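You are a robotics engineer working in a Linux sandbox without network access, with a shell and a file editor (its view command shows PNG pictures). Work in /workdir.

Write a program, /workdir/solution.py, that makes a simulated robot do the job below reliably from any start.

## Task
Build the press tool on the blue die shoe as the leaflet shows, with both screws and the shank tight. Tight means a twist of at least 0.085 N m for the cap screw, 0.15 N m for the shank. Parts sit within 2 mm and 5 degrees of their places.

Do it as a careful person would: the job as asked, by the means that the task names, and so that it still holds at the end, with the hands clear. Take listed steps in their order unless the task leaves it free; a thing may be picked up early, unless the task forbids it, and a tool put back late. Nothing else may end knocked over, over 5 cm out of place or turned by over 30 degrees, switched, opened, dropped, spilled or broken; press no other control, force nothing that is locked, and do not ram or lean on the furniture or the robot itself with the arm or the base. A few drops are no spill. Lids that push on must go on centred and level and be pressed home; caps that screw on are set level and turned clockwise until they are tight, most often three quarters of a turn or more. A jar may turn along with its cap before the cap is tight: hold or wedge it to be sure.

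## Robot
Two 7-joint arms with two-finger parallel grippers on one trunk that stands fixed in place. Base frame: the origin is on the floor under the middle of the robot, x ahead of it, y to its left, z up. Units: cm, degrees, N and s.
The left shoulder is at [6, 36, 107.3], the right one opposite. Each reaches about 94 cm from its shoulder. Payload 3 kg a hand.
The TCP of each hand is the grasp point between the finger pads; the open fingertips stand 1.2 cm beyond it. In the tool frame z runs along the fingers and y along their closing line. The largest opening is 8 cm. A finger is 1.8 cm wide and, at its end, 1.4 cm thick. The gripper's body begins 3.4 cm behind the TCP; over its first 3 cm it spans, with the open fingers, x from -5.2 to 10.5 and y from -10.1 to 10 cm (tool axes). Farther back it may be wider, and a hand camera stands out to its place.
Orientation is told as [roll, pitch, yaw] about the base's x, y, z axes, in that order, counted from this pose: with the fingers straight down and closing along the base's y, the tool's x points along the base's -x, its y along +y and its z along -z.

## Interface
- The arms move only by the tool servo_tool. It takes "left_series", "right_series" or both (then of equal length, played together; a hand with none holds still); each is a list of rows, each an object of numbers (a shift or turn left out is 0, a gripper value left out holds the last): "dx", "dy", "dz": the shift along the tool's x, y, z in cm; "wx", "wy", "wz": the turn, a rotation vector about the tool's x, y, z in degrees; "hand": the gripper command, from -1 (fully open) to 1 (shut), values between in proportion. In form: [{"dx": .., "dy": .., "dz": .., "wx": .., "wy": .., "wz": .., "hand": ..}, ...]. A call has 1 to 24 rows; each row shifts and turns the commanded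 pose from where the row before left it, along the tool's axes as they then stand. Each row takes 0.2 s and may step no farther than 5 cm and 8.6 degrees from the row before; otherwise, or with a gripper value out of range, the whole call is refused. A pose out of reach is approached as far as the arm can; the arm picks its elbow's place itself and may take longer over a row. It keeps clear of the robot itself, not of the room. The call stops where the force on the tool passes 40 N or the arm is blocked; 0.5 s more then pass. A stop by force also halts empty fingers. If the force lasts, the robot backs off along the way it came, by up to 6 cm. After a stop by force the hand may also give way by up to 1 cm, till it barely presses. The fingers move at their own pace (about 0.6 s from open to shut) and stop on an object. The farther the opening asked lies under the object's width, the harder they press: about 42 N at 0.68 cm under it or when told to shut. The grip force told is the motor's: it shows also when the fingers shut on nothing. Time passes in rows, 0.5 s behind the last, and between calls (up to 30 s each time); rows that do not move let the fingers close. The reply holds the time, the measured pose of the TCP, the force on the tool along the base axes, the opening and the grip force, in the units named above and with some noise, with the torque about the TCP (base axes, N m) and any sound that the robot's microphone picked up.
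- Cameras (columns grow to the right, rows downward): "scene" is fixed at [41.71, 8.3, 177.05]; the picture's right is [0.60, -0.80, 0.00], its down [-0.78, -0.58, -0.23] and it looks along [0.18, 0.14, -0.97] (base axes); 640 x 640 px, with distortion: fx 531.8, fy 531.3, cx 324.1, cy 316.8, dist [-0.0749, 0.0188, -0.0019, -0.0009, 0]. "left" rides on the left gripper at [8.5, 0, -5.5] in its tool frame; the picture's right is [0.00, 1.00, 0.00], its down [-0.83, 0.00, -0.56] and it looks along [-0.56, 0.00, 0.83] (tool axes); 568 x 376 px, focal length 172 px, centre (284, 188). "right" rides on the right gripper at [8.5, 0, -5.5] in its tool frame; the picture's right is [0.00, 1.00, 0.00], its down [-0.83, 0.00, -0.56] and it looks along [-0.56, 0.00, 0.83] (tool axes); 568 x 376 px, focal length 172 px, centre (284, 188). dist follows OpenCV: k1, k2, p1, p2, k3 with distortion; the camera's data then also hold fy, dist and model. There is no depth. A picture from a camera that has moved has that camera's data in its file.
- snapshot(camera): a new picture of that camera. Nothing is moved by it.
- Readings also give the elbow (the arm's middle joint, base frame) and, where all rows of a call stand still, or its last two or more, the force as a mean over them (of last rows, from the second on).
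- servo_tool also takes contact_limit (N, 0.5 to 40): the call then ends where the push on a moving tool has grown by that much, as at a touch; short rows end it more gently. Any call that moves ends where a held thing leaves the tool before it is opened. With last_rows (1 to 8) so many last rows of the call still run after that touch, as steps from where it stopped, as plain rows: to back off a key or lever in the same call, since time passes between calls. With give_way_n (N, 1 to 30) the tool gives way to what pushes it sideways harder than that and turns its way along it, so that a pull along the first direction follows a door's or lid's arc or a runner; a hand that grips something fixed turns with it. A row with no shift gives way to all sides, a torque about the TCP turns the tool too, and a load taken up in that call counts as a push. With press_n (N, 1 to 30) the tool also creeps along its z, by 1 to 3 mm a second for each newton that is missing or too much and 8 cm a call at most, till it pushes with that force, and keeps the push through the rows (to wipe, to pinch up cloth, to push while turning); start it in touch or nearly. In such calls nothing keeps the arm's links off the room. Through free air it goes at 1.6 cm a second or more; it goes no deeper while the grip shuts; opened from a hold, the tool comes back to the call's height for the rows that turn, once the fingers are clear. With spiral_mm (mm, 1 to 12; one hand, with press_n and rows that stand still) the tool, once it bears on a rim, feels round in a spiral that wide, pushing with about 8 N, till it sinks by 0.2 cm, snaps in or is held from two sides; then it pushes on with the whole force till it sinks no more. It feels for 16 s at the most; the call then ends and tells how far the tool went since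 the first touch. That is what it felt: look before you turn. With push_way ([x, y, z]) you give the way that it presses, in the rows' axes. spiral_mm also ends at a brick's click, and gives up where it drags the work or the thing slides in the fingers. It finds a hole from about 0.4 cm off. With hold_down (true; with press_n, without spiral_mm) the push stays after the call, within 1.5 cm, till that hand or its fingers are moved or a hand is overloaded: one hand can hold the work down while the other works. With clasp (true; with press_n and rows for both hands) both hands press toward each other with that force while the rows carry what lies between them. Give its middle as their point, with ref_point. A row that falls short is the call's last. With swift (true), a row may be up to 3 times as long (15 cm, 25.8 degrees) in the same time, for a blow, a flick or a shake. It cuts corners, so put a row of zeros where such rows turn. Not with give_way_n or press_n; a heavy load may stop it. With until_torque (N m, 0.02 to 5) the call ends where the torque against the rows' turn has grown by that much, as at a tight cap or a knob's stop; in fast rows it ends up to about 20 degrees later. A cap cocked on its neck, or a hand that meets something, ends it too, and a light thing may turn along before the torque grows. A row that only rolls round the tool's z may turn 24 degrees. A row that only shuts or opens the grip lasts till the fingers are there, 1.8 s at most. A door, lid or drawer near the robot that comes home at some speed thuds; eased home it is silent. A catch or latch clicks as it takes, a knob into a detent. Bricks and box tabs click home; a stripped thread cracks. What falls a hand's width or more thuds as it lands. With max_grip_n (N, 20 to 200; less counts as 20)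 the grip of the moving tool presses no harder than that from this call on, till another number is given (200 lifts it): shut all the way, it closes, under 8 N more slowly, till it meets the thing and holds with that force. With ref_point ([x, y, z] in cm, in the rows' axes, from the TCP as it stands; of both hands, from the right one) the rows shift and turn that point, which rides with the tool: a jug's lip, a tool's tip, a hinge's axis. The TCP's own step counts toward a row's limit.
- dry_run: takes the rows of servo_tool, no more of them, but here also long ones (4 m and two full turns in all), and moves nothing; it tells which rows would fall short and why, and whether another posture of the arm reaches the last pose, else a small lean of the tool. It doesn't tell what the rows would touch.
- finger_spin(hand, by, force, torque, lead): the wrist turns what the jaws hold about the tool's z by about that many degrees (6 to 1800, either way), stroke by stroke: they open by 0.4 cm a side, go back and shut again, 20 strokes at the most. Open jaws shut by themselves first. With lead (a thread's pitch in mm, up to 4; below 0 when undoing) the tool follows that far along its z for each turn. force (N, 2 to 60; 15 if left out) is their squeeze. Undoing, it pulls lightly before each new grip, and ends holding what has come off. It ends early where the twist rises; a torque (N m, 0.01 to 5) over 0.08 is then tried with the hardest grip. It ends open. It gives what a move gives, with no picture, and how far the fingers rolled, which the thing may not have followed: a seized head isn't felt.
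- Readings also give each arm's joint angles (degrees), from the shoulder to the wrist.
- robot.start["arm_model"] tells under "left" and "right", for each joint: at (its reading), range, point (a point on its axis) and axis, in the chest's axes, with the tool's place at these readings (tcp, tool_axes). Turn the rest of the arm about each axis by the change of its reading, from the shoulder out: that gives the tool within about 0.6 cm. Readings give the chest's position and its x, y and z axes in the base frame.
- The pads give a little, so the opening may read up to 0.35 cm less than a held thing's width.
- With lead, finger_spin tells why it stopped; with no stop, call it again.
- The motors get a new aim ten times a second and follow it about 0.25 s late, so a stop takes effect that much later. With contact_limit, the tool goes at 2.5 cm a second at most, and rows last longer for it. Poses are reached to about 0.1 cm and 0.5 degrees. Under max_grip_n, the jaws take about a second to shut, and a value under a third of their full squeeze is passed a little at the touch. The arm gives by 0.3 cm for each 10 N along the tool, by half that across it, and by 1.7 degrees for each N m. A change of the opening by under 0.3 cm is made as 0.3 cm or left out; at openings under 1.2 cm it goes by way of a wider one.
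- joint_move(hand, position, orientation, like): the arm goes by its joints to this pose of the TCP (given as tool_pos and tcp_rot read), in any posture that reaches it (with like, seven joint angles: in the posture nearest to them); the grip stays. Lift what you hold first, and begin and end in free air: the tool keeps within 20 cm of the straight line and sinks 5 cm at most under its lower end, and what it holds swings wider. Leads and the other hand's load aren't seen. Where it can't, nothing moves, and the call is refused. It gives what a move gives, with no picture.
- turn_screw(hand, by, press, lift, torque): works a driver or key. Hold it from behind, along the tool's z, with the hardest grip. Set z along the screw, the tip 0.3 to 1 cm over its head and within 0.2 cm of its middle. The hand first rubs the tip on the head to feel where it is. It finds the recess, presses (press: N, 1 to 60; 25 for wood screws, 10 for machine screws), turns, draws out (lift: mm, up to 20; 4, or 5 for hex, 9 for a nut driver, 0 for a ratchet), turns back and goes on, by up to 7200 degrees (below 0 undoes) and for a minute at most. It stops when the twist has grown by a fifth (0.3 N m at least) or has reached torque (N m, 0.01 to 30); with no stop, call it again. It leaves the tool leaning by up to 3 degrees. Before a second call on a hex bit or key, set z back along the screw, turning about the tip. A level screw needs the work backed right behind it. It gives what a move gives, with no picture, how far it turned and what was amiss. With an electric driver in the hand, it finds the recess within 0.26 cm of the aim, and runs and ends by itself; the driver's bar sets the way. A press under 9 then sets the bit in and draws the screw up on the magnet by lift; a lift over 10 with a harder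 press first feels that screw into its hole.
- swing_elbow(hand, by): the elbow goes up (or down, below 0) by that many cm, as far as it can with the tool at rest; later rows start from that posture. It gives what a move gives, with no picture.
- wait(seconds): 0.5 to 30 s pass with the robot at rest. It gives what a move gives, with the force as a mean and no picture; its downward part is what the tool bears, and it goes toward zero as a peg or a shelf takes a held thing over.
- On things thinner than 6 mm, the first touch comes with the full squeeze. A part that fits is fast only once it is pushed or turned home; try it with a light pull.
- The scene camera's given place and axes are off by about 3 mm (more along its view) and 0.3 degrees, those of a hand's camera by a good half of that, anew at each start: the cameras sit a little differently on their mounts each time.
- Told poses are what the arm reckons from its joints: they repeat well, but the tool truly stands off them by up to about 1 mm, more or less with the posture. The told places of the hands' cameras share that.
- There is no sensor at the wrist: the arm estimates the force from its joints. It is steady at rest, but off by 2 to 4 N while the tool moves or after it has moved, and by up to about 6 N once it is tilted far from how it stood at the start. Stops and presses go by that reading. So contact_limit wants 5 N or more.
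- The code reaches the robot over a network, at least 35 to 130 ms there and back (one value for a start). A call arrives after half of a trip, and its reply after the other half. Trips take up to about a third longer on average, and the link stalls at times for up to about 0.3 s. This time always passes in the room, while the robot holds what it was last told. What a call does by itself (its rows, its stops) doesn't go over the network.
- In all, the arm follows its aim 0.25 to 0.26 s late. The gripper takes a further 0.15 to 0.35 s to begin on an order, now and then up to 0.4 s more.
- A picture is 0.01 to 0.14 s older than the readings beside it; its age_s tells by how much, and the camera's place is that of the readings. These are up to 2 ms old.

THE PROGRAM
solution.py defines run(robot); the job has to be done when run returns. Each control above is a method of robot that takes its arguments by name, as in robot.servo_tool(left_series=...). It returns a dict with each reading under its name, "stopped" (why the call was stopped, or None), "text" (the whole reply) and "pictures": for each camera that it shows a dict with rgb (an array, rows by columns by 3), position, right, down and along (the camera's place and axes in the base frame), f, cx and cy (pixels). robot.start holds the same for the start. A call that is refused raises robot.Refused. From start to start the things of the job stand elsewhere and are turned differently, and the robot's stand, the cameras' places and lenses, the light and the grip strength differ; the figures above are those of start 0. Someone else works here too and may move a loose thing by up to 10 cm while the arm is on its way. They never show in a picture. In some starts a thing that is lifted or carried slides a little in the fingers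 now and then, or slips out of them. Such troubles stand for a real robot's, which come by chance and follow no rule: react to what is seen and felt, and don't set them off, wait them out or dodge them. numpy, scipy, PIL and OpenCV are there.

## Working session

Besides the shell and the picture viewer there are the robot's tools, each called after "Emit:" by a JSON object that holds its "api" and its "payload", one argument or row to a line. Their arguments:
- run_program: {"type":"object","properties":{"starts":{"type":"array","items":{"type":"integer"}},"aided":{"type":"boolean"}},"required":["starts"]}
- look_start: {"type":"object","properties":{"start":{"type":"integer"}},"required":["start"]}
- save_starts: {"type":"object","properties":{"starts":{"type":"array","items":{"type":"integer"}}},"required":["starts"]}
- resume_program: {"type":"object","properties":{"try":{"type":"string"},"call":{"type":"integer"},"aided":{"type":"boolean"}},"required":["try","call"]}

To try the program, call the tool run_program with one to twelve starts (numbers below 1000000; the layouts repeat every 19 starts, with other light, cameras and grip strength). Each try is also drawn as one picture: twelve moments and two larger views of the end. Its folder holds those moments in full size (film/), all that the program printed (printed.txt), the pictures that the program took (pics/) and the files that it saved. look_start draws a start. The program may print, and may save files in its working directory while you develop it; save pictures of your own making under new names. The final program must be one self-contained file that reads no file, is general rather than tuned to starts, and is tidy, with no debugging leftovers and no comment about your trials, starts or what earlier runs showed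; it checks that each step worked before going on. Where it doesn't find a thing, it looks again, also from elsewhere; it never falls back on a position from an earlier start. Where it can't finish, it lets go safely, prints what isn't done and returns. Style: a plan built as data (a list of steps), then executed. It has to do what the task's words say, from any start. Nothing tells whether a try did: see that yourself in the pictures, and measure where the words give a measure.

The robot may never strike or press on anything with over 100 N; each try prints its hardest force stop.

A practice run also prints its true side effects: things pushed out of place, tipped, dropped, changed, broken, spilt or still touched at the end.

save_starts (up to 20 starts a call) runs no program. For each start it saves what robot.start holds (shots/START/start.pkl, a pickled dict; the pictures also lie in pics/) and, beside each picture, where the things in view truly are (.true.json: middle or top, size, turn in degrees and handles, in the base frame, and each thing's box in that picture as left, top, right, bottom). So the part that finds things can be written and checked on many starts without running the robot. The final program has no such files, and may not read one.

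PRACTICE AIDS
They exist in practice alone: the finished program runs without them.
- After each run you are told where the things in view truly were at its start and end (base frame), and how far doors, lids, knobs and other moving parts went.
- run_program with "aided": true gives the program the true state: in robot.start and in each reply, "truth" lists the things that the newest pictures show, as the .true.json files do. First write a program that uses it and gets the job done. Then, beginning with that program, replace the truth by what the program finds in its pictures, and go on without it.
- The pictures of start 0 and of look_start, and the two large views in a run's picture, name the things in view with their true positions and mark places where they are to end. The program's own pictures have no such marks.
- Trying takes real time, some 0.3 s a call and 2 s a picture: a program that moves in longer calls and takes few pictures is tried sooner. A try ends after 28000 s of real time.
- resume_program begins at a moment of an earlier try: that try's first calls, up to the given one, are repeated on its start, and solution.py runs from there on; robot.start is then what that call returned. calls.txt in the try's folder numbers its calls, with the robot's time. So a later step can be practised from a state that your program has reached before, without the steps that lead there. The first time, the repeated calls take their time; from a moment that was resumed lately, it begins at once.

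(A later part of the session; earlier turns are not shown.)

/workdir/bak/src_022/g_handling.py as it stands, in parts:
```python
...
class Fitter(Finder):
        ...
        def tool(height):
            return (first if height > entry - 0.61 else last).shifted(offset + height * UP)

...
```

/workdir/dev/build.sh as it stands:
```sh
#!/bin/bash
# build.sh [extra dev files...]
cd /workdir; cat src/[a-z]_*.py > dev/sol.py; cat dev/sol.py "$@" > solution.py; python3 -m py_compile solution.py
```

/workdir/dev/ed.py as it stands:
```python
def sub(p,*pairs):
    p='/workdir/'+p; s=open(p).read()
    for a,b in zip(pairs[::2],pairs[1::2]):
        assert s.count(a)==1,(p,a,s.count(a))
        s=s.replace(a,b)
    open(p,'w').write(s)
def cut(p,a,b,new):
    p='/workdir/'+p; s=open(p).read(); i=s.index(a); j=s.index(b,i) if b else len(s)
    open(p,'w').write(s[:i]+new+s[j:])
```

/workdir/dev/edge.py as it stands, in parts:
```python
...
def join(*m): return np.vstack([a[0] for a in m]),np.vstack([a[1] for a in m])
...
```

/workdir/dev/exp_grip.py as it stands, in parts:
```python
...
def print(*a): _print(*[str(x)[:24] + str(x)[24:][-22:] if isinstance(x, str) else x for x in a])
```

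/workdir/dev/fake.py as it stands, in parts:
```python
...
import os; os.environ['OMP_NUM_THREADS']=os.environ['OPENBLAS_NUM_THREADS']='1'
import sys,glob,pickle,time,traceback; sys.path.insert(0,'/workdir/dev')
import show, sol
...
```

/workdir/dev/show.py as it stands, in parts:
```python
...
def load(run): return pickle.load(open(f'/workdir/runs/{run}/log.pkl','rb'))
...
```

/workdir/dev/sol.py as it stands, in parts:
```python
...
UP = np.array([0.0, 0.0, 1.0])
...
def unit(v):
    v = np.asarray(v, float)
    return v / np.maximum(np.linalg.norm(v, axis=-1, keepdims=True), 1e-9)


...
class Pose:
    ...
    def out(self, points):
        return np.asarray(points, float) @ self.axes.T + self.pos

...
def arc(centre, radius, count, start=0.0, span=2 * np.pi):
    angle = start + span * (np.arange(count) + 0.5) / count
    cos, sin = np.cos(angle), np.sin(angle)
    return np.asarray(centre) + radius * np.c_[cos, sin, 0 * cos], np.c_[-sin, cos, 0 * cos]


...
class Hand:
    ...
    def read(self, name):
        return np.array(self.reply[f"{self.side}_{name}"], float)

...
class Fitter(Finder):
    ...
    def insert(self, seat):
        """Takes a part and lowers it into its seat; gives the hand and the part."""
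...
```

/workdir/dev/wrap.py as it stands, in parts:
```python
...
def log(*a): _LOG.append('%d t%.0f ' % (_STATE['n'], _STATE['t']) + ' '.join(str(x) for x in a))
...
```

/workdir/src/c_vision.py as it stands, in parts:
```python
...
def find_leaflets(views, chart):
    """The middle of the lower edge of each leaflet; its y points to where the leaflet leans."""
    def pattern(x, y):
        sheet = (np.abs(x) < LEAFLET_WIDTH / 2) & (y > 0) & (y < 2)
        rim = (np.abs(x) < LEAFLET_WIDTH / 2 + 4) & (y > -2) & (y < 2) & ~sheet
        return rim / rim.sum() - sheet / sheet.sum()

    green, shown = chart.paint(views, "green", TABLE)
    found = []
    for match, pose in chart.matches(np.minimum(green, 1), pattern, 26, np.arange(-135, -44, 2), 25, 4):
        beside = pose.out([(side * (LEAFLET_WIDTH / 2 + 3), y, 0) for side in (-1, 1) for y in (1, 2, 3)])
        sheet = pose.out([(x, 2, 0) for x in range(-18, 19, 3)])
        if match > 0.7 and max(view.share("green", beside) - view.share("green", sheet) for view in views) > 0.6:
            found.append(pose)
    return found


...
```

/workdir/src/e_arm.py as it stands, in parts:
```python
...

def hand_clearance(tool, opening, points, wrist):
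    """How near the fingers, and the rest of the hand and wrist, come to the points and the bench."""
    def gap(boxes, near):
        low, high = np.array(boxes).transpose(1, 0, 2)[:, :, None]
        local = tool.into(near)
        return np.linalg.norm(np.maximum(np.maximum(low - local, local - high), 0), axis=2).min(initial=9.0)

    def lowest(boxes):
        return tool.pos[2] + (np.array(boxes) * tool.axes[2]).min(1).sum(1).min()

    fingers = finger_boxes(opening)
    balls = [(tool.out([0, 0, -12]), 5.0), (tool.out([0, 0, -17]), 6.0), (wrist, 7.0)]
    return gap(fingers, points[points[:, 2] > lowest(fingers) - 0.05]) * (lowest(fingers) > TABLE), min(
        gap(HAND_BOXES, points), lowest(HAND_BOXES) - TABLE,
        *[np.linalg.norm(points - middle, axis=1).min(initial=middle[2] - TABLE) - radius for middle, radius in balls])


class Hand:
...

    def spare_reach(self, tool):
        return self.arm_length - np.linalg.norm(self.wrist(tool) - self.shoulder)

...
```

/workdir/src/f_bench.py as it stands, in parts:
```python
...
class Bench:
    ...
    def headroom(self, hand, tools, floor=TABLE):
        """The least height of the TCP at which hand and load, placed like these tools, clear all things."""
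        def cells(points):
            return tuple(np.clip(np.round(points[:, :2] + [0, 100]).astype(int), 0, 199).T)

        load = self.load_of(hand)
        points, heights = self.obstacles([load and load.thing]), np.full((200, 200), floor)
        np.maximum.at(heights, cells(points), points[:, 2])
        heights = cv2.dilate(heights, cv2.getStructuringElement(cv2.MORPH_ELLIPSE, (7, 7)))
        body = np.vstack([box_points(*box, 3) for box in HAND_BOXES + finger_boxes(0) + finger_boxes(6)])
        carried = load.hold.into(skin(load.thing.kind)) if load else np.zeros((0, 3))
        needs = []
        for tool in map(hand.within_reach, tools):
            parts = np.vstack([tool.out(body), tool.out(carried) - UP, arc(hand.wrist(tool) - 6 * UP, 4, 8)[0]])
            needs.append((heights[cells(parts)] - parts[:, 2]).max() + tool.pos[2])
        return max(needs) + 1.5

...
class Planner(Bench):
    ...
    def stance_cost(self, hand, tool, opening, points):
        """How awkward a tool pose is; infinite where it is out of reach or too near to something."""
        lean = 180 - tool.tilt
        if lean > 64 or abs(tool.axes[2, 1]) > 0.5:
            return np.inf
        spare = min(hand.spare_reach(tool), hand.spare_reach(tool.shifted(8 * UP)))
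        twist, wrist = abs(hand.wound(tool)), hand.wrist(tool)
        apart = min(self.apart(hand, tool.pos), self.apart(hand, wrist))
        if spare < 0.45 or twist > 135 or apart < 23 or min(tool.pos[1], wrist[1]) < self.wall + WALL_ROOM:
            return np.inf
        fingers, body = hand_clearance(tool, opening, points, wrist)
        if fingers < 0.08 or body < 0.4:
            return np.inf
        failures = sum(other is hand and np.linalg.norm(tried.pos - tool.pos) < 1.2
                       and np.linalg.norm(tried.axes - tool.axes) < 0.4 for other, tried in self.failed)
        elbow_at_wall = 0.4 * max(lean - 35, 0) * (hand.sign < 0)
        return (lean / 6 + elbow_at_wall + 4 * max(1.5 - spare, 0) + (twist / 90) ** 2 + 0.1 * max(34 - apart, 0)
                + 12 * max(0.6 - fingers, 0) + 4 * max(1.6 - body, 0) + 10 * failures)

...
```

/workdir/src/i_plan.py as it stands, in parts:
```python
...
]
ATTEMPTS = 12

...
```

View /tmp/a.png

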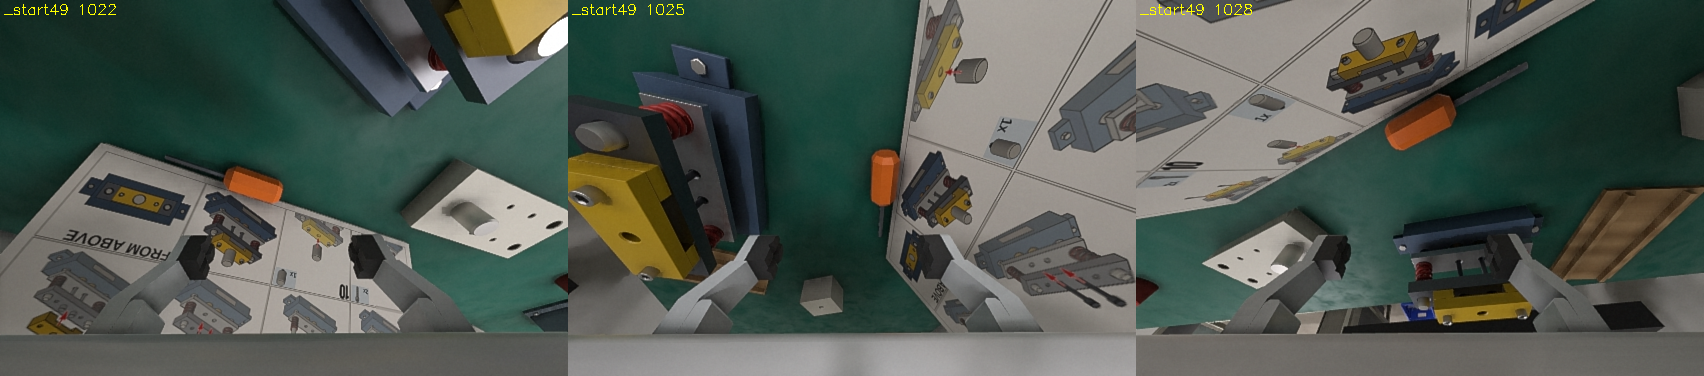

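```bash
cd /workdir; python3 - <<'EOF'
import glob,re,collections
C=collections.Counter(); N=0; per=[]
for f in sorted(glob.glob('runs/0[123]*/log.txt')):
    if f<'runs/018' or f.startswith('runs/030') or f.startswith('runs/024'): continue
    L=open(f).read().split('\n'); N+=1
    s=[re.sub(r'.*PRINT (put in the |tighten the |fetch each far )?(left |right )?','',l).split(':')[0] for l in L if 'PRINT' in l and 'left the tool' in l]
    C.update(set(s)); 
    if s: per.append((f[5:-8],len(s)))
print(N,C,per)
for f in sorted(glob.glob('runs/0[23]*/log.txt')):
    t=[l.split()[-1] for l in open(f) if 'LOCATE clamp bridge' in l]
    if t: print(f[5:-8],list(dict.fromkeys(t)),end='; ')
EOF
ls runs/031_start49/film | head -20
```

```text
95 Counter({'die bush': 10, 'die spring': 6, 'punch plate': 2, 'stripper plate': 2, 'shank': 2, 'cap screw': 1, 'punch': 1, 'clamp bridge': 1}) [('018_start1', 1), ('019_start13', 1), ('019_start14', 1), ('023_start19', 1), ('023_start22', 2), ('023_start32', 1), ('026_start29', 1), ('027_start39', 2), ('028_start101', 1), ('028_start105', 1), ('028_start109', 2), ('029_start40', 3), ('029_start44', 2), ('029_start53', 1), ('029_start56', 1), ('031_start44', 6), ('031_start56', 2), ('031_start57', 3), ('031_start58', 2)]
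027_start39 ['t0']; 027_start45 ['t0']; 029_start38 ['t0']; 029_start39 ['t0']; 029_start45 ['t0']; 029_start54 ['t0']; 031_start56 ['t0']; 031_start57 ['t180', 't116']; 00_0s.png
01_73s.png
02_152s.png
03_295s.png
04_576s.png
05_793s.png
06_1207s.png
07_1651s.png
08_2141s.png
09_2500s.png
10_2920s.png
11_3135s.png
```

View /workdir/runs/031_start49/film.png

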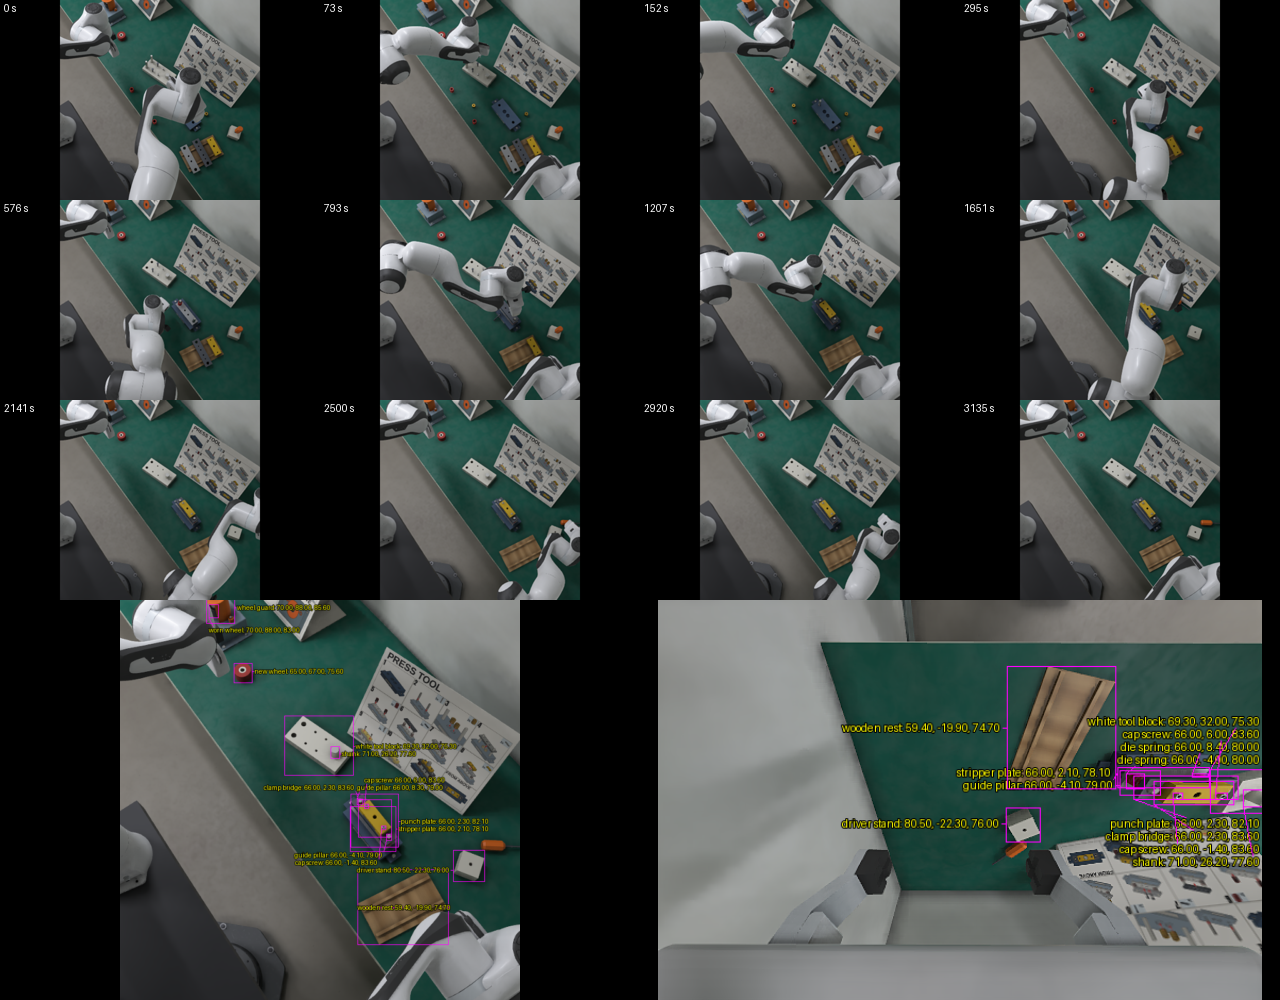

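```bash
cd /workdir; dev/build.sh; python3 dev/fake.py all 0 0 > /tmp/before.txt; cat > /tmp/e3.py <<'EOF'
import sys; sys.path.insert(0,'/workdir/dev')
from ed import sub
E='src/e_arm.py'; F='src/f_bench.py'
sub(E,'''def hand_clearance(tool, opening, points, wrist):
    """How near the fingers, and the rest of the hand and wrist, come to the points and the bench."""''',
'''def hand_clearance(tool, opening, points, forearm):
    """How near the fingers, and the rest of the hand and arm, come to the points and the bench."""''',
'''(tool.out([0, 0, -17]), 6.0), (wrist, 7.0)]''','''(tool.out([0, 0, -17]), 6.0), *zip(forearm, (7.0, 6.0))]''',
'''    def spare_reach(self, tool):''','''    def forearm(self, tool):
        """Where the forearm ends: at the wrist, and in the bracket on its inner side."""
        wrist = self.wrist(tool)
        return wrist, wrist - 7 * self.sign * unit(np.cross(UP, wrist - self.shoulder))

    def spare_reach(self, tool):''')
sub(F,'hand_clearance(tool, opening, points, wrist)','hand_clearance(tool, opening, points, hand.forearm(tool))',
'''            parts = np.vstack([tool.out(body), tool.out(carried) - UP, arc(hand.wrist(tool) - 6 * UP, 4, 8)[0]])
''','''            forearm = [arc(end - 6 * UP, 4, 8)[0] for end in hand.forearm(tool)]
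            parts = np.vstack([tool.out(body), tool.out(carried) - UP, *forearm])
''')
sub('src/i_plan.py','ATTEMPTS = 12','ATTEMPTS = 15')
EOF
python3 /tmp/e3.py; dev/build.sh;  python3 dev/fake.py all 0 0 > /tmp/after.txt; diff <(sed 's/ [0-9]*s$//' /tmp/before.txt) <(sed 's/ [0-9]*s$//' /tmp/after.txt); grep -c ok /tmp/after.txt
```

```text
19
```

```bash
cd /workdir; python3 - <<'EOF'
import glob,re
for i,f in enumerate(sorted(glob.glob('src/[a-z]_*.py'))):
    s=open(f).read().strip('\n')+'\n'
    s=re.sub(r'# -+ (.*)',lambda m:'# '+'-'*(116-len(m[1]))+' '+m[1],s)
    open(f,'w').write(('\n\n' if i else '')+s)
EOF
dev/build.sh; python3 - <<'EOF'
import ast,re,collections
s=open('/workdir/solution.py').read(); t=ast.parse(s)
words=collections.Counter(re.findall(r'[A-Za-z_]\w*',re.sub(r'""".*?"""','',s,flags=re.S)))
names=set()
for n in ast.walk(t):
    if isinstance(n,(ast.FunctionDef,ast.ClassDef)): names.add(n.name)
    if isinstance(n,ast.Name) and isinstance(n.ctx,ast.Store): names.add(n.id)
    if isinstance(n,ast.alias): names.add(n.asname or n.name)
    if isinstance(n,ast.Attribute) and isinstance(n.ctx,ast.Store): names.add(n.attr)
print('once',[n for n in names if words[n]<2])
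for f in ast.walk(t):
    if isinstance(f,ast.FunctionDef):
        st={n.id for n in ast.walk(f) if isinstance(n,ast.Name) and isinstance(n.ctx,ast.Store)}|{a.arg for a in f.args.args}
        ld={n.id for n in ast.walk(f) if isinstance(n,ast.Name) and isinstance(n.ctx,ast.Load)}
        if st-ld-{'_','self'}: print(f.name,st-ld-{'_','self'})
print(len(s.split('\n')),max(map(len,s.split('\n'))), re.findall(r'\n{4,}',s), re.findall(r' +\n',s))
EOF
grep -n "#" solution.py | cut -c1-130 | grep -v -- "-----"; cp -r src bak/src_032; python3 dev/fake.py 0,14 0.1 0 v q; cmp solution.py dev/sol.py
```

```text
once ['__matmul__', '__str__']
find_leaflets {'shown'}
2040 120 [] []
62:    box: tuple = ()      # length, width
63:    drums: tuple = ()    # (from z, to z, radius) each
64:    rings: tuple = ()    # (x, radius) of each circle that shows on the top face
65:    grip: float = 0.0    # height of the TCP over the foot when it is carried
66:    step: int = 10       # the turn after which it can be taken or set down alike
158:    doubt: float = 0.0      # how far it may have gone from pose
159:    handled: bool = False   # once the fingers have been at it, it may lie in any way
283:# The edges of a finger that its camera sees: two ends (tool frame, y from the pad's face), number of points.
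599:# Turns about a part's x and y with which the search begins; the likelier ones stand more than once.
784:# The hand without its fingers, as (lowest corner, highest corner) in the tool frame.
789:NOTCH = 6      # the turn between two readings of the torque
790:INWARD = 25    # the first joint's reading less the third's, with the upper arm pointing at the work
1038:WALL_ROOM = 17.0    # how far the TCP and the wrist stay from the wall, for the forearm's sake
1051:        self.load = None    # the grasp of what a hand holds
1052:        self.bare = None    # for each cell of the chart, how far the bare bench reaches around it
1053:        self.wall = -50.0   # the y at which the bench ends on the right; this near until it has been seen
1255:GAP = 0.8    # how much wider than a part the fingers open
1262:    hold: Pose                # the tool in the thing's frame
1263:    tools: list               # the tool's poses where it takes the thing and at the goals
1265:    first_hold: Pose = None   # the hold as it was when the fingers shut
1266:    misses: int = 0           # how often the thing has met a rim since
1297:        self.failed = []    # (hand, tool pose) of each stance that has not worked
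1414:# Height of each part's foot over the shoe's foot, once it is put in.
1417:NEARBY, ASTRAY = 3.0, 16.0    # how far a part may have gone that has tipped over, or fallen
1424:    x: float               # along the shoe
1425:    guide: Kind            # the part that shows where it goes in
1426:    entry: float           # how far over its place it begins to go in
1427:    lifts: tuple = (0,)    # how far over its place it may be let go, to slide home by itself; best first
1596:# Where to aim after each miss, along the tool's x and y.
1614:        self.stance = None    # the hand and the tool pose that it is making for
1856:TIGHT = {SCREW: 0.22, SHANK: 0.16}    # N m, with room for the noise of the readings
layout 0 ok drops 0 pushes 0 calls 497 24s
layout 14 ok drops 1 pushes 0 calls 589 48s
```

```bash
cd /workdir; sed -i 's/    green, shown = chart.paint(views, "green", TABLE)$/    green = chart.paint(views, "green", TABLE)[0]/' src/c_vision.py; dev/build.sh; rm -r bak/src_032; cp -r src bak/src_032; python3 dev/fake.py 3 0 0 q; md5sum solution.py
```

```text
layout 3 ok drops 0 pushes 0 calls 496 11s
bc6e393d4140339c764552832f74e500  solution.py
```

Emit:
{"api": "run_program", "payload": {
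  "starts": [110,111,112,113,114,115,116,117,118,119]
}}

```text
start 110: the program ran to its end; ended at 2109 s after 1370 calls; force stops 0; side effects: none; picture: runs/032_start110/film.png
truly, at the start (base frame, cm): guide pillar middle [51.0, 23.5, 79.3], turned -89.0 degrees; die bush middle [77.0, -2.9, 75.1], turned 8.0 degrees; die spring middle [76.1, 13.7, 75.5], turned -78.0 degrees; punch middle [51.1, 19.0, 77.3], turned -89.0 degrees; guide pillar middle [46.2, 23.4, 79.3], turned -89.0 degrees; die bush middle [73.1, 3.8, 75.1], turned 91.0 degrees; die spring middle [61.0, 3.8, 75.5], turned 106.0 degrees; punch middle [46.3, 18.9, 77.3], turned -89.0 degrees; stripper plate middle [47.6, -30.2, 75.8], turned -82.0 degrees; punch plate middle [54.7, -29.2, 76.0], turned -82.0 degrees; clamp bridge middle [61.8, -28.2, 76.3], turned -82.0 degrees; cap screw middle [51.2, 15.0, 76.7], turned -89.0 degrees; cap screw middle [46.4, 14.9, 76.7], turned -89.0 degrees; shank middle [48.9, 10.0, 77.6], turned -89.0 degrees; hex driver middle [57.9, -42.5, 80.9], turned -82.0 degrees; wooden rest middle [54.7, -29.2, 74.7], turned -82.0 degrees
truly, at the end (base frame, cm): guide pillar middle [56.0, -2.0, 79.0], turned -124.0 degrees; die spring middle [56.0, -14.4, 79.7], turned -112.0 degrees; punch middle [51.1, 19.0, 77.3], turned -89.0 degrees; guide pillar middle [56.0, -14.4, 79.0], turned -124.0 degrees; die spring middle [56.0, -2.1, 81.0], turned 105.0 degrees; punch middle [46.3, 18.9, 77.3], turned -89.0 degrees; stripper plate middle [56.0, -8.1, 78.5], turned -90.0 degrees; punch plate middle [56.0, -8.4, 82.5], turned -90.0 degrees; clamp bridge middle [61.9, -28.2, 76.3], turned -82.0 degrees; cap screw middle [51.2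, 15.0, 76.7], turned -89.0 degrees; cap screw middle [46.4, 14.9, 76.7], turned -89.0 degrees; shank middle [48.9, 10.0, 77.6], turned -89.0 degrees; hex driver middle [57.9, -42.5, 80.9], turned -82.0 degrees; driver stand middle [58.1, -42.3, 76.0], turned -82.0 degrees; wooden rest middle [54.7, -29.2, 74.7], turned -82.0 degrees
put in the left die bush: the left arm did not get there: stopped in row 7 (left hand): the held thing left the tool
put in the left die bush: the left arm did not get there: stopped in row 17 (left hand): the held thing left the tool
put in the left die spring: the die spring is not seen in its place
put in the left die spring: the die spring is not seen in its place
put in the punch plate: the punch plate does not go in
put in the punch plate: the punch plate is not seen in its place
put in the punch plate: the punch plate does not go in
put in the punch plate: the punch plate is not seen in its place
put in the punch plate: the punch plate does not go in
put in the punch plate: the punch plate is not seen in its place
put in the punch plate: the punch plate does not go in
put in the punch plate: the punch plate is not seen in its place
put in the punch plate: the punch plate is not seen in its place
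put in the punch plate: the punch plate is not seen in its place
put in the punch plate: the punch plate is not seen in its place
put in the punch plate: the punch plate is not seen in its place
put in the punch plate: the punch plate is not seen in its place
put in the punch plate: the punch plate does not go in
put in the punch plate: the punch plate is not seen in its place
Not done: put in the punch plate; put in the left punch; put in the right punch; put in the clamp bridge; put in the left cap screw; put in the right cap screw; line up the bridge; run down the left cap screw; run down the right cap screw; tighten the left cap screw; tighten the right cap screw; put the hex driver back; put in the shank; run down the shank; tighten the shank; square up the tool

start 111: the program ran to its end; ended at 1513 s after 860 calls; force stops 0; side effects: none; picture: runs/032_start111/film.png
truly, at the start (base frame, cm): guide pillar middle [66.2, 32.6, 79.3], turned -93.0 degrees; die bush middle [80.7, 8.7, 75.1], turned -176.0 degrees; die spring middle [82.4, 13.4, 75.5], turned 145.0 degrees; punch middle [66.0, 28.1, 77.3], turned -93.0 degrees; guide pillar middle [61.4, 32.8, 79.3], turned -93.0 degrees; die bush middle [57.0, 10.6, 75.1], turned -156.0 degrees; die spring middle [74.3, 30.4, 75.5], turned 111.0 degrees; punch middle [61.2, 28.3, 77.3], turned -93.0 degrees; stripper plate middle [61.6, -21.8, 75.8], turned -78.0 degrees; punch plate middle [68.7, -20.2, 76.0], turned -78.0 degrees; clamp bridge middle [75.7, -18.7, 76.3], turned -78.0 degrees; cap screw middle [65.8, 24.1, 76.7], turned -93.0 degrees; cap screw middle [61.0, 24.3, 76.7], turned -93.0 degrees; shank middle [63.2, 19.2, 77.6], turned -93.0 degrees; white tool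 block middle [63.4, 25.2, 75.3], turned -93.0 degrees; new wheel middle [70.0, 67.0, 75.6], turned -90.0 degrees
truly, at the end (base frame, cm): guide pillar middle [71.0, -4.3, 79.0], turned -124.0 degrees; die spring middle [70.9, -4.2, 80.0], turned 84.0 degrees; guide pillar middle [71.0, 8.2, 79.0], turned -101.0 degrees; die spring middle [71.0, 8.2, 80.0], turned 71.0 degrees; stripper plate middle [71.0, 1.9, 78.1], turned -90.0 degrees; punch plate middle [71.0, 1.9, 82.1], turned -90.0 degrees; clamp bridge middle [71.0, 2.0, 83.6], turned -90.0 degrees; cap screw middle [71.0, 5.6, 83.6], turned -154.0 degrees; cap screw middle [70.9, -1.8, 83.6], turned -165.0 degrees; shank middle [71.0, 2.0, 85.6], turned -98.0 degrees; new wheel middle [70.0, 67.0, 75.6], turned -90.0 degrees; wooden rest middle [68.7, -20.2, 74.7], turned -78.0 degrees; hex driver middle [87.7, -28.2, 80.9], turned -82.0 degrees; driver stand middle [87.8, -28.3, 76.0], turned -82.0 degrees; wheel guard middle [75.0, 88.0, 85.6], turned -90.0 degrees; white tool block middle [63.4, 25.2, 75.3], turned -93.0 degrees
The press tool is built.

start 112: the program ran to its end; ended at 1515 s after 871 calls; force stops 0; side effects: none; picture: runs/032_start112/film.png
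truly, at the start (base frame, cm): guide pillar middle [60.4, 40.9, 79.3], turned -100.0 degrees; die bush middle [64.4, 11.9, 75.1], turned -177.0 degrees; die spring middle [63.8, 3.1, 75.5], turned -15.0 degrees; punch middle [59.6, 36.4, 77.3], turned -100.0 degrees; guide pillar middle [55.7, 41.7, 79.3], turned -100.0 degrees; die bush middle [68.6, 6.6, 75.1], turned 154.0 degrees; die spring middle [43.2, 19.2, 75.5], turned -35.0 degrees; punch middle [54.9, 37.3, 77.3], turned -100.0 degrees; stripper plate middle [46.1, -13.7, 75.8], turned -102.0 degrees; punch plate middle [53.1, -15.2, 76.0], turned -102.0 degrees; clamp bridge middle [60.2, -16.7, 76.3], turned -102.0 degrees; cap screw middle [58.9, 32.5, 76.7], turned -100.0 degrees; cap screw middle [54.2, 33.4, 76.7], turned -100.0 degrees; shank middle [55.7, 28.0, 77.6], turned -100.0 degrees; wooden rest middle [53.1, -15.2, 74.7], turned -102.0 degrees; hex driver middle [73.6, -21.5, 80.9], turned -81.0 degrees
truly, at the end (base frame, cm): guide pillar middle [55.9, 13.2, 79.0], turned -124.0 degrees; die spring middle [56.0, 0.8, 80.0], turned -76.0 degrees; guide pillar middle [56.0, 0.8, 79.0], turned -146.0 degrees; die spring middle [56.0, 13.2, 80.0], turned -34.0 degrees; stripper plate middle [56.0, 7.0, 78.1], turned -89.0 degrees; punch plate middle [56.0, 7.0, 82.1], turned -90.0 degrees; clamp bridge middle [56.0, 7.0, 83.6], turned -90.0 degrees; cap screw middle [56.0, 10.7, 83.6], turned -159.0 degrees; cap screw middle [56.0, 3.3, 83.6], turned -166.0 degrees; shank middle [56.0, 7.0, 85.6], turned -127.0 degrees; hex driver middle [73.8, -21.0, 80.9], turned -81.0 degrees; driver stand middle [73.8, -21.3, 76.0], turned -81.0 degrees; wooden rest middle [53.1, -15.2, 74.7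], turned -102.0 degrees; white tool block middle [56.7, 33.9, 75.3], turned -100.0 degrees
put in the left die bush: the die bush is no longer where it was
The press tool is built.

start 113: the program ran to its end; ended at 1561 s after 934 calls; force stops 0; side effects: none; picture: runs/032_start113/film.png
truly, at the start (base frame, cm): guide pillar middle [64.2, 24.8, 79.3], turned -101.0 degrees; die bush middle [79.3, 5.0, 75.1], turned -60.0 degrees; die spring middle [82.3, -9.5, 75.5], turned 44.0 degrees; punch middle [63.3, 20.3, 77.3], turned -101.0 degrees; guide pillar middle [59.5, 25.7, 79.3], turned -101.0 degrees; die bush middle [78.0, 23.2, 75.1], turned -120.0 degrees; die spring middle [77.8, -2.8, 75.5], turned -82.0 degrees; punch middle [58.6, 21.2, 77.3], turned -101.0 degrees; stripper plate middle [59.7, -34.5, 75.8], turned -86.0 degrees; punch plate middle [66.9, -34.0, 76.0], turned -86.0 degrees; clamp bridge middle [74.1, -33.5, 76.3], turned -86.0 degrees; cap screw middle [62.6, 16.4, 76.7], turned -101.0 degrees; cap screw middle [57.9, 17.3, 76.7], turned -101.0 degrees; shank middle [59.3, 12.0, 77.6], turned -101.0 degrees; wooden rest middle [66.9, -34.0, 74.7], turned -86.0 degrees; white tool block middle [60.4, 17.9, 75.3], turned -101.0 degrees
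truly, at the end (base frame, cm): guide pillar middle [71.0, -14.2, 79.0], turned -79.0 degrees; die spring middle [71.0, -14.2, 80.0], turned -66.0 degrees; guide pillar middle [71.0, -1.8, 79.0], turned -124.0 degrees; die spring middle [71.0, -1.8, 80.0], turned -27.0 degrees; stripper plate middle [71.0, -8.0, 78.1], turned -89.0 degrees; punch plate middle [71.0, -8.0, 82.1], turned -90.0 degrees; clamp bridge middle [71.0, -8.0, 83.6], turned -90.0 degrees; cap screw middle [71.0, -4.3, 83.6], turned -158.0 degrees; cap screw middle [71.0, -11.7, 83.6], turned -158.0 degrees; shank middle [71.0, -8.0, 85.6], turned -107.0 degrees; new wheel middle [70.0, 57.0, 75.6], turned -90.0 degrees; wooden rest middle [66.9, -34.0, 74.7], turned -86.0 degrees; wheel guard middle [75.0, 78.0, 85.6], turned -90.0 degrees; hex driver middle [83.8, -28.7, 80.9], turned -83.0 degrees; worn wheel middle [75.0, 78.0, 83.0], turned -90.0 degrees; driver stand middle [83.9, -28.4, 76.0], turned -84.0 degrees
put in the punch plate: the punch plate does not go in
put in the clamp bridge: the clamp bridge does not go in
put in the clamp bridge: the clamp bridge does not go in
The press tool is built.

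start 114: the program ran to its end; ended at 1479 s after 865 calls; force stops 0; side effects: none; picture: runs/032_start114/film.png
truly, at the start (base frame, cm): guide pillar middle [57.5, 43.9, 79.3], turned -85.0 degrees; die bush middle [51.7, 11.9, 75.1], turned 88.0 degrees; die spring middle [82.4, 13.4, 75.5], turned 114.0 degrees; punch middle [57.8, 39.4, 77.3], turned -85.0 degrees; guide pillar middle [52.7, 43.5, 79.3], turned -85.0 degrees; die bush middle [60.2, 19.7, 75.1], turned 7.0 degrees; die spring middle [74.3, 20.2, 75.5], turned 88.0 degrees; punch middle [53.0, 39.0, 77.3], turned -85.0 degrees; stripper plate middle [53.4, -15.1, 75.8], turned -91.0 degrees; punch plate middle [60.6, -15.2, 76.0], turned -91.0 degrees; clamp bridge middle [67.8, -15.3, 76.3], turned -91.0 degrees; cap screw middle [58.1, 35.4, 76.7], turned -85.0 degrees; cap screw middle [53.3, 35.0, 76.7], turned -85.0 degrees; shank middle [56.1, 30.2, 77.6], turned -85.0 degrees; white tool block middle [55.7, 36.2, 75.3], turned -85.0 degrees; wooden rest middle [60.6, -15.2, 74.7], turned -91.0 degrees
truly, at the end (base frame, cm): guide pillar middle [66.0, 0.8, 79.0], turned -124.0 degrees; die spring middle [66.0, 0.8, 80.0], turned 53.0 degrees; guide pillar middle [66.0, 13.2, 79.0], turned -124.0 degrees; die spring middle [66.0, 13.2, 80.0], turned 97.0 degrees; stripper plate middle [66.0, 7.0, 78.1], turned -89.0 degrees; punch plate middle [66.0, 7.0, 82.1], turned -90.0 degrees; clamp bridge middle [66.0, 7.0, 83.6], turned -90.0 degrees; cap screw middle [66.0, 10.7, 83.6], turned -147.0 degrees; cap screw middle [66.0, 3.3, 83.6], turned -147.0 degrees; shank middle [66.0, 7.0, 85.6], turned -98.0 degrees; hex driver middle [81.2, -21.7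, 80.9], turned -95.0 degrees; wooden rest middle [60.6, -15.2, 74.7], turned -91.0 degrees; new wheel middle [65.0, 72.0, 75.6], turned -90.0 degrees; white tool block middle [55.7, 36.2, 75.3], turned -85.0 degrees; driver stand middle [81.2, -21.3, 76.0], turned -95.0 degrees
put in the left die bush: the die bush does not go in
The press tool is built.

start 115: the program ran to its end; ended at 1906 s after 1154 calls; force stops 1, the hardest at 40 N; side effects: none; picture: runs/032_start115/film.png
truly, at the start (base frame, cm): guide pillar middle [66.1, 29.0, 79.3], turned -104.0 degrees; die bush middle [61.9, 40.3, 75.1], turned 64.0 degrees; die spring middle [81.5, 27.1, 75.5], turned -108.0 degrees; punch middle [65.0, 24.6, 77.3], turned -104.0 degrees; guide pillar middle [61.5, 30.2, 79.3], turned -104.0 degrees; die bush middle [47.6, 0.9, 75.1], turned 65.0 degrees; die spring middle [51.7, 9.4, 75.5], turned -118.0 degrees; punch middle [60.4, 25.8, 77.3], turned -104.0 degrees; stripper plate middle [48.8, -33.4, 75.8], turned -84.0 degrees; punch plate middle [56.0, -32.6, 76.0], turned -84.0 degrees; clamp bridge middle [63.1, -31.9, 76.3], turned -84.0 degrees; cap screw middle [64.0, 20.7, 76.7], turned -104.0 degrees; cap screw middle [59.4, 21.9, 76.7], turned -104.0 degrees; shank middle [60.5, 16.5, 77.6], turned -104.0 degrees; hex driver middle [68.8, -16.2, 80.9], turned -128.0 degrees; white tool block middle [61.9, 22.3, 75.3], turned -104.0 degrees
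truly, at the end (base frame, cm): guide pillar middle [61.0, 3.2, 79.0], turned -124.0 degrees; die bush middle [61.0, -1.5, 76.6], turned -30.0 degrees; die spring middle [61.0, -9.2, 80.0], turned -137.0 degrees; punch middle [61.0, -4.5, 80.7], turned -122.0 degrees; guide pillar middle [61.0, -9.2, 79.0], turned -124.0 degrees; die bush middle [61.0, -4.5, 76.6], turned 55.0 degrees; die spring middle [61.0, 3.2, 80.0], turned -142.0 degrees; punch middle [61.0, -1.5, 80.7], turned -123.0 degrees; stripper plate middle [61.0, -3.0, 78.1], turned -89.0 degrees; punch plate middle [61.0, -3.0, 82.1], turned -90.0 degrees; clamp bridge middle [61.0, -3.0, 83.6], turned -90.0 degrees; cap screw middle [61.0, -6.7, 83.6], turned -159.0 degrees; cap screw middle [61.0, 0.7, 83.6], turned -154.0 degrees; shank middle [61.0, -3.0, 85.6], turned -119.0 degrees; new wheel middle [60.0, 62.0, 75.6], turned -90.0 degrees; wooden rest middle [55.9, -32.6, 74.7], turned -84.0 degrees
put in the left die bush: the left arm did not get there: stopped in row 17 (left hand): the held thing left the tool
put in the left die bush: the right arm did not get there: stopped in row 6 (right hand): the force on the tool passed its limit at 40 N (the readings are from after the stop)
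put in the left die bush: the left arm did not get there: stopped in row 5 (left hand): the held thing left the tool
put in the left die bush: the left arm did not get there: stopped in row 15 (left hand): the held thing left the tool
put in the stripper plate: the right arm did not get there: stopped in row 2 (right hand): the held thing left the tool
The press tool is built.

start 116: the program ran to its end; ended at 1540 s after 908 calls; force stops 0; side effects: none; picture: runs/032_start116/film.png
truly, at the start (base frame, cm): guide pillar middle [73.9, 20.8, 79.3], turned -84.0 degrees; die bush middle [82.3, 20.9, 75.1], turned -146.0 degrees; die spring middle [84.7, -5.3, 75.5], turned -151.0 degrees; punch middle [74.4, 16.3, 77.3], turned -84.0 degrees; guide pillar middle [69.2, 20.3, 79.3], turned -84.0 degrees; die bush middle [62.9, -7.8, 75.1], turned -120.0 degrees; die spring middle [84.7, -20.7, 75.5], turned 178.0 degrees; punch middle [69.6, 15.8, 77.3], turned -84.0 degrees; stripper plate middle [59.1, -36.8, 75.8], turned -84.0 degrees; punch plate middle [66.3, -36.1, 76.0], turned -84.0 degrees; clamp bridge middle [73.4, -35.3, 76.3], turned -84.0 degrees; cap screw middle [74.8, 12.4, 76.7], turned -84.0 degrees; cap screw middle [70.1, 11.9, 76.7], turned -84.0 degrees; shank middle [73.0, 7.1, 77.6], turned -84.0 degrees; wooden rest middle [66.3, -36.1, 74.7], turned -84.0 degrees; hex driver middle [84.8, -43.1, 80.9], turned -53.0 degrees
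truly, at the end (base frame, cm): guide pillar middle [70.9, -6.8, 79.0], turned -124.0 degrees; die spring middle [71.0, -6.8, 80.0], turned 95.0 degrees; guide pillar middle [71.0, -19.2, 79.0], turned -79.0 degrees; die spring middle [71.0, -19.2, 80.0], turned -143.0 degrees; stripper plate middle [71.0, -13.0, 78.1], turned -89.0 degrees; punch plate middle [71.0, -13.0, 82.1], turned -89.0 degrees; clamp bridge middle [71.0, -13.0, 83.6], turned -89.0 degrees; cap screw middle [70.9, -9.3, 83.6], turned -135.0 degrees; cap screw middle [71.0, -16.7, 83.6], turned -152.0 degrees; shank middle [71.0, -13.0, 85.6], turned -77.0 degrees; hex driver middle [85.0, -42.7, 80.9], turned -53.0 degrees; wooden rest middle [66.3, -36.1, 74.7], turned -84.0 degrees; driver stand middle [84.8, -42.9, 76.0], turned -53.0 degrees
put in the left cap screw: the cap screw is not seen in its place
The press tool is built.

start 117: the program ran to its end; ended at 1454 s after 849 calls; force stops 0; side effects: none; picture: runs/032_start117/film.png
truly, at the start (base frame, cm): guide pillar middle [57.2, 28.9, 79.3], turned -118.0 degrees; die bush middle [64.7, 47.9, 75.1], turned -113.0 degrees; die spring middle [73.3, 8.1, 75.5], turned 178.0 degrees; punch middle [55.0, 24.9, 77.3], turned -118.0 degrees; guide pillar middle [52.9, 31.2, 79.3], turned -118.0 degrees; die bush middle [72.1, 21.9, 75.1], turned -126.0 degrees; die spring middle [73.1, -4.6, 75.5], turned -126.0 degrees; punch middle [50.8, 27.2, 77.3], turned -118.0 degrees; stripper plate middle [48.8, -25.3, 75.8], turned -68.0 degrees; punch plate middle [55.4, -22.6, 76.0], turned -68.0 degrees; clamp bridge middle [62.1, -19.9, 76.3], turned -68.0 degrees; cap screw middle [53.1, 21.4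, 76.7], turned -118.0 degrees; cap screw middle [48.9, 23.7, 76.7], turned -118.0 degrees; shank middle [48.6, 18.2, 77.6], turned -118.0 degrees; hex driver middle [76.5, -19.8, 80.9], turned -80.0 degrees; white tool block middle [51.5, 23.4, 75.3], turned -118.0 degrees
truly, at the end (base frame, cm): guide pillar middle [61.0, -4.2, 79.0], turned -146.0 degrees; die spring middle [60.9, 8.2, 80.0], turned 148.0 degrees; guide pillar middle [60.9, 8.2, 79.0], turned -146.0 degrees; die spring middle [61.0, -4.2, 80.0], turned -157.0 degrees; stripper plate middle [61.0, 2.0, 78.1], turned -89.0 degrees; punch plate middle [61.0, 2.0, 82.1], turned -90.0 degrees; clamp bridge middle [61.0, 2.0, 83.6], turned -90.0 degrees; cap screw middle [60.9, 5.7, 83.6], turned -171.0 degrees; cap screw middle [61.0, -1.7, 83.6], turned -178.0 degrees; shank middle [61.0, 2.0, 85.6], turned -127.0 degrees; new wheel middle [60.0, 67.0, 75.6], turned -90.0 degrees; hex driver middle [76.4, -19.8, 80.9], turned -80.0 degrees; wooden rest middle [55.4, -22.6, 74.7], turned -68.0 degrees; driver stand middle [76.6, -19.6, 76.0], turned -80.0 degrees; white tool block middle [51.5, 23.4, 75.3], turned -118.0 degrees
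The press tool is built.

start 118: the program ran to its end; ended at 1578 s after 933 calls; force stops 0; side effects: none; picture: runs/032_start118/film.png
truly, at the start (base frame, cm): guide pillar middle [56.9, 23.2, 79.3], turned -80.0 degrees; die bush middle [77.5, 27.1, 75.1], turned -74.0 degrees; die spring middle [48.8, -8.2, 75.5], turned 117.0 degrees; punch middle [57.6, 18.8, 77.3], turned -80.0 degrees; guide pillar middle [52.1, 22.4, 79.3], turned -80.0 degrees; die bush middle [53.6, -15.6, 75.1], turned 5.0 degrees; die spring middle [68.9, 15.6, 75.5], turned -125.0 degrees; punch middle [52.9, 18.0, 77.3], turned -80.0 degrees; stripper plate middle [56.1, -33.9, 75.8], turned -80.0 degrees; punch plate middle [63.2, -32.7, 76.0], turned -80.0 degrees; clamp bridge middle [70.3, -31.5, 76.3], turned -80.0 degrees; cap screw middle [58.3, 14.9, 76.7], turned -80.0 degrees; cap screw middle [53.5, 14.1, 76.7], turned -80.0 degrees; shank middle [56.7, 9.5, 77.6], turned -80.0 degrees; white tool block middle [55.7, 15.4, 75.3], turned -80.0 degrees; hex driver middle [73.2, -47.1, 80.9], turned -76.0 degrees
truly, at the end (base frame, cm): guide pillar middle [66.0, -6.8, 79.0], turned -124.0 degrees; die spring middle [66.0, -6.8, 80.0], turned 127.0 degrees; guide pillar middle [66.0, -19.2, 79.0], turned -124.0 degrees; die spring middle [65.9, -19.2, 80.0], turned -126.0 degrees; stripper plate middle [66.0, -13.0, 78.1], turned -90.0 degrees; punch plate middle [66.0, -13.0, 82.1], turned -90.0 degrees; clamp bridge middle [66.1, -13.0, 83.6], turned -90.0 degrees; cap screw middle [66.0, -9.3, 83.6], turned -134.0 degrees; cap screw middle [66.0, -16.7, 83.6], turned -140.0 degrees; shank middle [66.1, -13.0, 85.6], turned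 -87.0 degrees; hex driver middle [73.2, -46.9, 80.9], turned -76.0 degrees; new wheel middle [65.0, 52.0, 75.6], turned -90.0 degrees; driver stand middle [73.3, -47.0, 76.0], turned -76.0 degrees; wooden rest middle [63.2, -32.7, 74.7], turned -80.0 degrees
square up the tool: the clamp bridge is not to be made out
square up the tool: the bridge does not sit truly over the die shoe
The press tool is built.

start 119: the program ran to its end; ended at 1739 s after 1060 calls; force stops 0; side effects: none; picture: runs/032_start119/film.png
truly, at the start (base frame, cm): guide pillar middle [65.5, 29.1, 79.3], turned -103.0 degrees; die bush middle [61.5, 5.3, 75.1], turned -152.0 degrees; die spring middle [73.7, 21.7, 75.5], turned 176.0 degrees; punch middle [64.5, 24.7, 77.3], turned -103.0 degrees; guide pillar middle [60.8, 30.2, 79.3], turned -103.0 degrees; die bush middle [57.9, 0.0, 75.1], turned -81.0 degrees; die spring middle [88.5, 13.6, 75.5], turned 107.0 degrees; punch middle [59.8, 25.8, 77.3], turned -103.0 degrees; stripper plate middle [61.3, -13.4, 75.8], turned -116.0 degrees; punch plate middle [67.8, -16.6, 76.0], turned -116.0 degrees; clamp bridge middle [74.3, -19.7, 76.3], turned -116.0 degrees; cap screw middle [63.6, 20.8, 76.7], turned -103.0 degrees; cap screw middle [58.9, 21.9, 76.7], turned -103.0 degrees; shank middle [60.1, 16.5, 77.6], turned -103.0 degrees; wooden rest middle [67.8, -16.6, 74.7], turned -116.0 degrees; white tool block middle [61.4, 22.3, 75.3], turned -103.0 degrees
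truly, at the end (base frame, cm): guide pillar middle [71.0, 13.2, 79.0], turned -101.0 degrees; die spring middle [70.9, 0.8, 80.0], turned -174.0 degrees; guide pillar middle [71.0, 0.8, 79.0], turned -101.0 degrees; die spring middle [71.0, 13.2, 80.0], turned -87.0 degrees; stripper plate middle [71.0, 7.0, 78.1], turned -90.0 degrees; punch plate middle [71.0, 6.9, 82.1], turned -91.0 degrees; clamp bridge middle [71.0, 7.0, 83.6], turned -90.0 degrees; cap screw middle [70.9, 3.2, 83.6], turned -142.0 degrees; cap screw middle [71.0, 10.6, 83.6], turned -136.0 degrees; shank middle [71.0, 7.0, 85.6], turned -111.0 degrees; wooden rest middle [67.8, -16.5, 74.7], turned -116.0 degrees; hex driver middle [86.5, -22.0, 80.9], turned -82.0 degrees; driver stand middle [86.3, -22.1, 76.0], turned -82.0 degrees
fetch each far die spring: the left arm did not get there: stopped in row 1 (left hand): the held thing left the tool
fetch each far die spring: the left arm did not get there: stopped in row 1 (left hand): the held thing left the tool
fetch each far die spring: the left arm did not get there: stopped in row 20 (left hand): the held thing left the tool
put in the right guide pillar: the guide pillar does not go in
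put in the right guide pillar: the guide pillar does not go in
The press tool is built.
```

```bash
cd /workdir; cp solution.py bak/solution_032.py; ls runs/032_start110; sed -n '1,3p;100,104p' runs/032_start110/calls.txt | cut -c1-250; ls runs/032_start110/pics | wc -l; cat runs/032_start110/pics/$(ls runs/032_start110/pics | grep json | sed -n 40p) | tr -d ' \n' | cut -c1-500; echo; python3 - <<'EOF'
import json,glob,numpy as np
o=[]
for f in sorted(glob.glob('/workdir/runs/032_start110/pics/*.json'))[:135]:
    j=json.load(open(f)); p=np.array(j['position']); a=np.array(j['along']); d=np.array(j['down'])
    z=.83*a-.56*d; x=-.56*a-.83*d; t=p-8.5*x+5.5*z
    o.append('%s:%d,%d,%d'%(f.split('/')[-1][:5],*np.round(t)))
print(' '.join(o[30:]))
EOF
```

```text
calls.txt
film
film.png
pics
printed.txt
solution.py
1 1.2 s servo_tool
2 2.3 s joint_move
3 4.5 s servo_tool
100 162.0 s wait
101 162.1 s snapshot
102 165.2 s servo_tool
103 166.3 s wait
104 166.4 s snapshot
526
{"position":[63.2,-12.5,93.62],"right":[-0.5259,-0.8505,0.0002],"down":[-0.703,0.4349,0.5628],"along":[-0.4788,0.2958,-0.8266],"f":171.8,"cx":284.0,"cy":188.0,"age_s":0.034}

1032_:56,-9,87 1035_:56,-9,87 105_l:46,23,91 1061_:56,-8,86 1064_:56,-8,86 1067_:56,-8,86 1070_:56,-8,86 1074_:56,-8,88 1077_:56,-8,88 1080_:56,-8,88 1084_:56,-10,92 1087_:56,-9,87 108_l:46,23,87 1091_:56,-10,87 1094_:56,-10,86 1101_:56,-9,87 1104_:56,-9,87 1129_:56,-8,86 112_l:46,23,87 1132_:56,-8,86 1135_:56,-8,86 1138_:56,-8,86 1142_:56,-8,88 1145_:56,-8,88 1148_:56,-8,88 1153_:56,-10,92 1156_:56,-10,87 1159_:56,-9,87 115_l:46,23,86 1162_:56,-10,86 1169_:56,-9,87 1172_:56,-9,87 1197_:56,-8,86 1200_:56,-8,86 1203_:56,-8,86 1206_:56,-8,86 1210_:56,-8,88 1214_:56,-8,88 1217_:56,-8,88 1221_:56,-10,92 1224_:56,-10,87 1227_:56,-10,87 1230_:56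,-10,86 1237_:56,-9,87 1240_:56,-9,87 125_l:56,-14,86 1268_:56,-8,86 1271_:56,-8,86 1274_:56,-8,86 1278_:56,-8,86 1282_:56,-8,88 1285_:56,-8,88 1288_:56,-8,88 128_l:56,-14,86 1292_:56,-10,92 1295_:56,-10,87 1298_:56,-10,87 1301_:56,-10,86 1308_:56,-9,87 1311_:56,-9,87 1338_:56,-8,86 1341_:56,-8,86 1344_:56,-8,86 1348_:56,-8,86 1352_:56,-8,88 1355_:56,-8,88 1358_:56,-8,88 1362_:56,-10,92 1365_:56,-10,87 1368_:56,-9,87 1371_:56,-9,86 1378_:56,-9,87 1381_:56,-9,87 1404_:56,-9,87 1407_:56,-9,87 142_l:56,-14,87 1434_:56,-8,86 1437_:56,-8,86 146_l:56,-14,87 153_l:73,4,84 156_l:73,4,83 159_l:73,4,83 163_l:73,4,78 172_l:56,-7,88 179_l:56,-7,91 183_l:56,-7,91 186_l:56,-6,91 189_l:56,-7,91 192_l:56,-6,91 196_l:63,-2,91 199_l:64,-2,91 202_l:63,-2,91 208_l:63,-2,84 212_l:63,-2,85 215_l:63,-2,85 221_l:63,-2,78 229_l:69,-10,84 232_l:69,-10,84 247_r:70,-11,82 250_r:70,-11,82 253_r:70,-11,82 263_l:69,-10,84 266_l:69,-10,82 270_l:69,-10,82 273_l:69,-10,78
```

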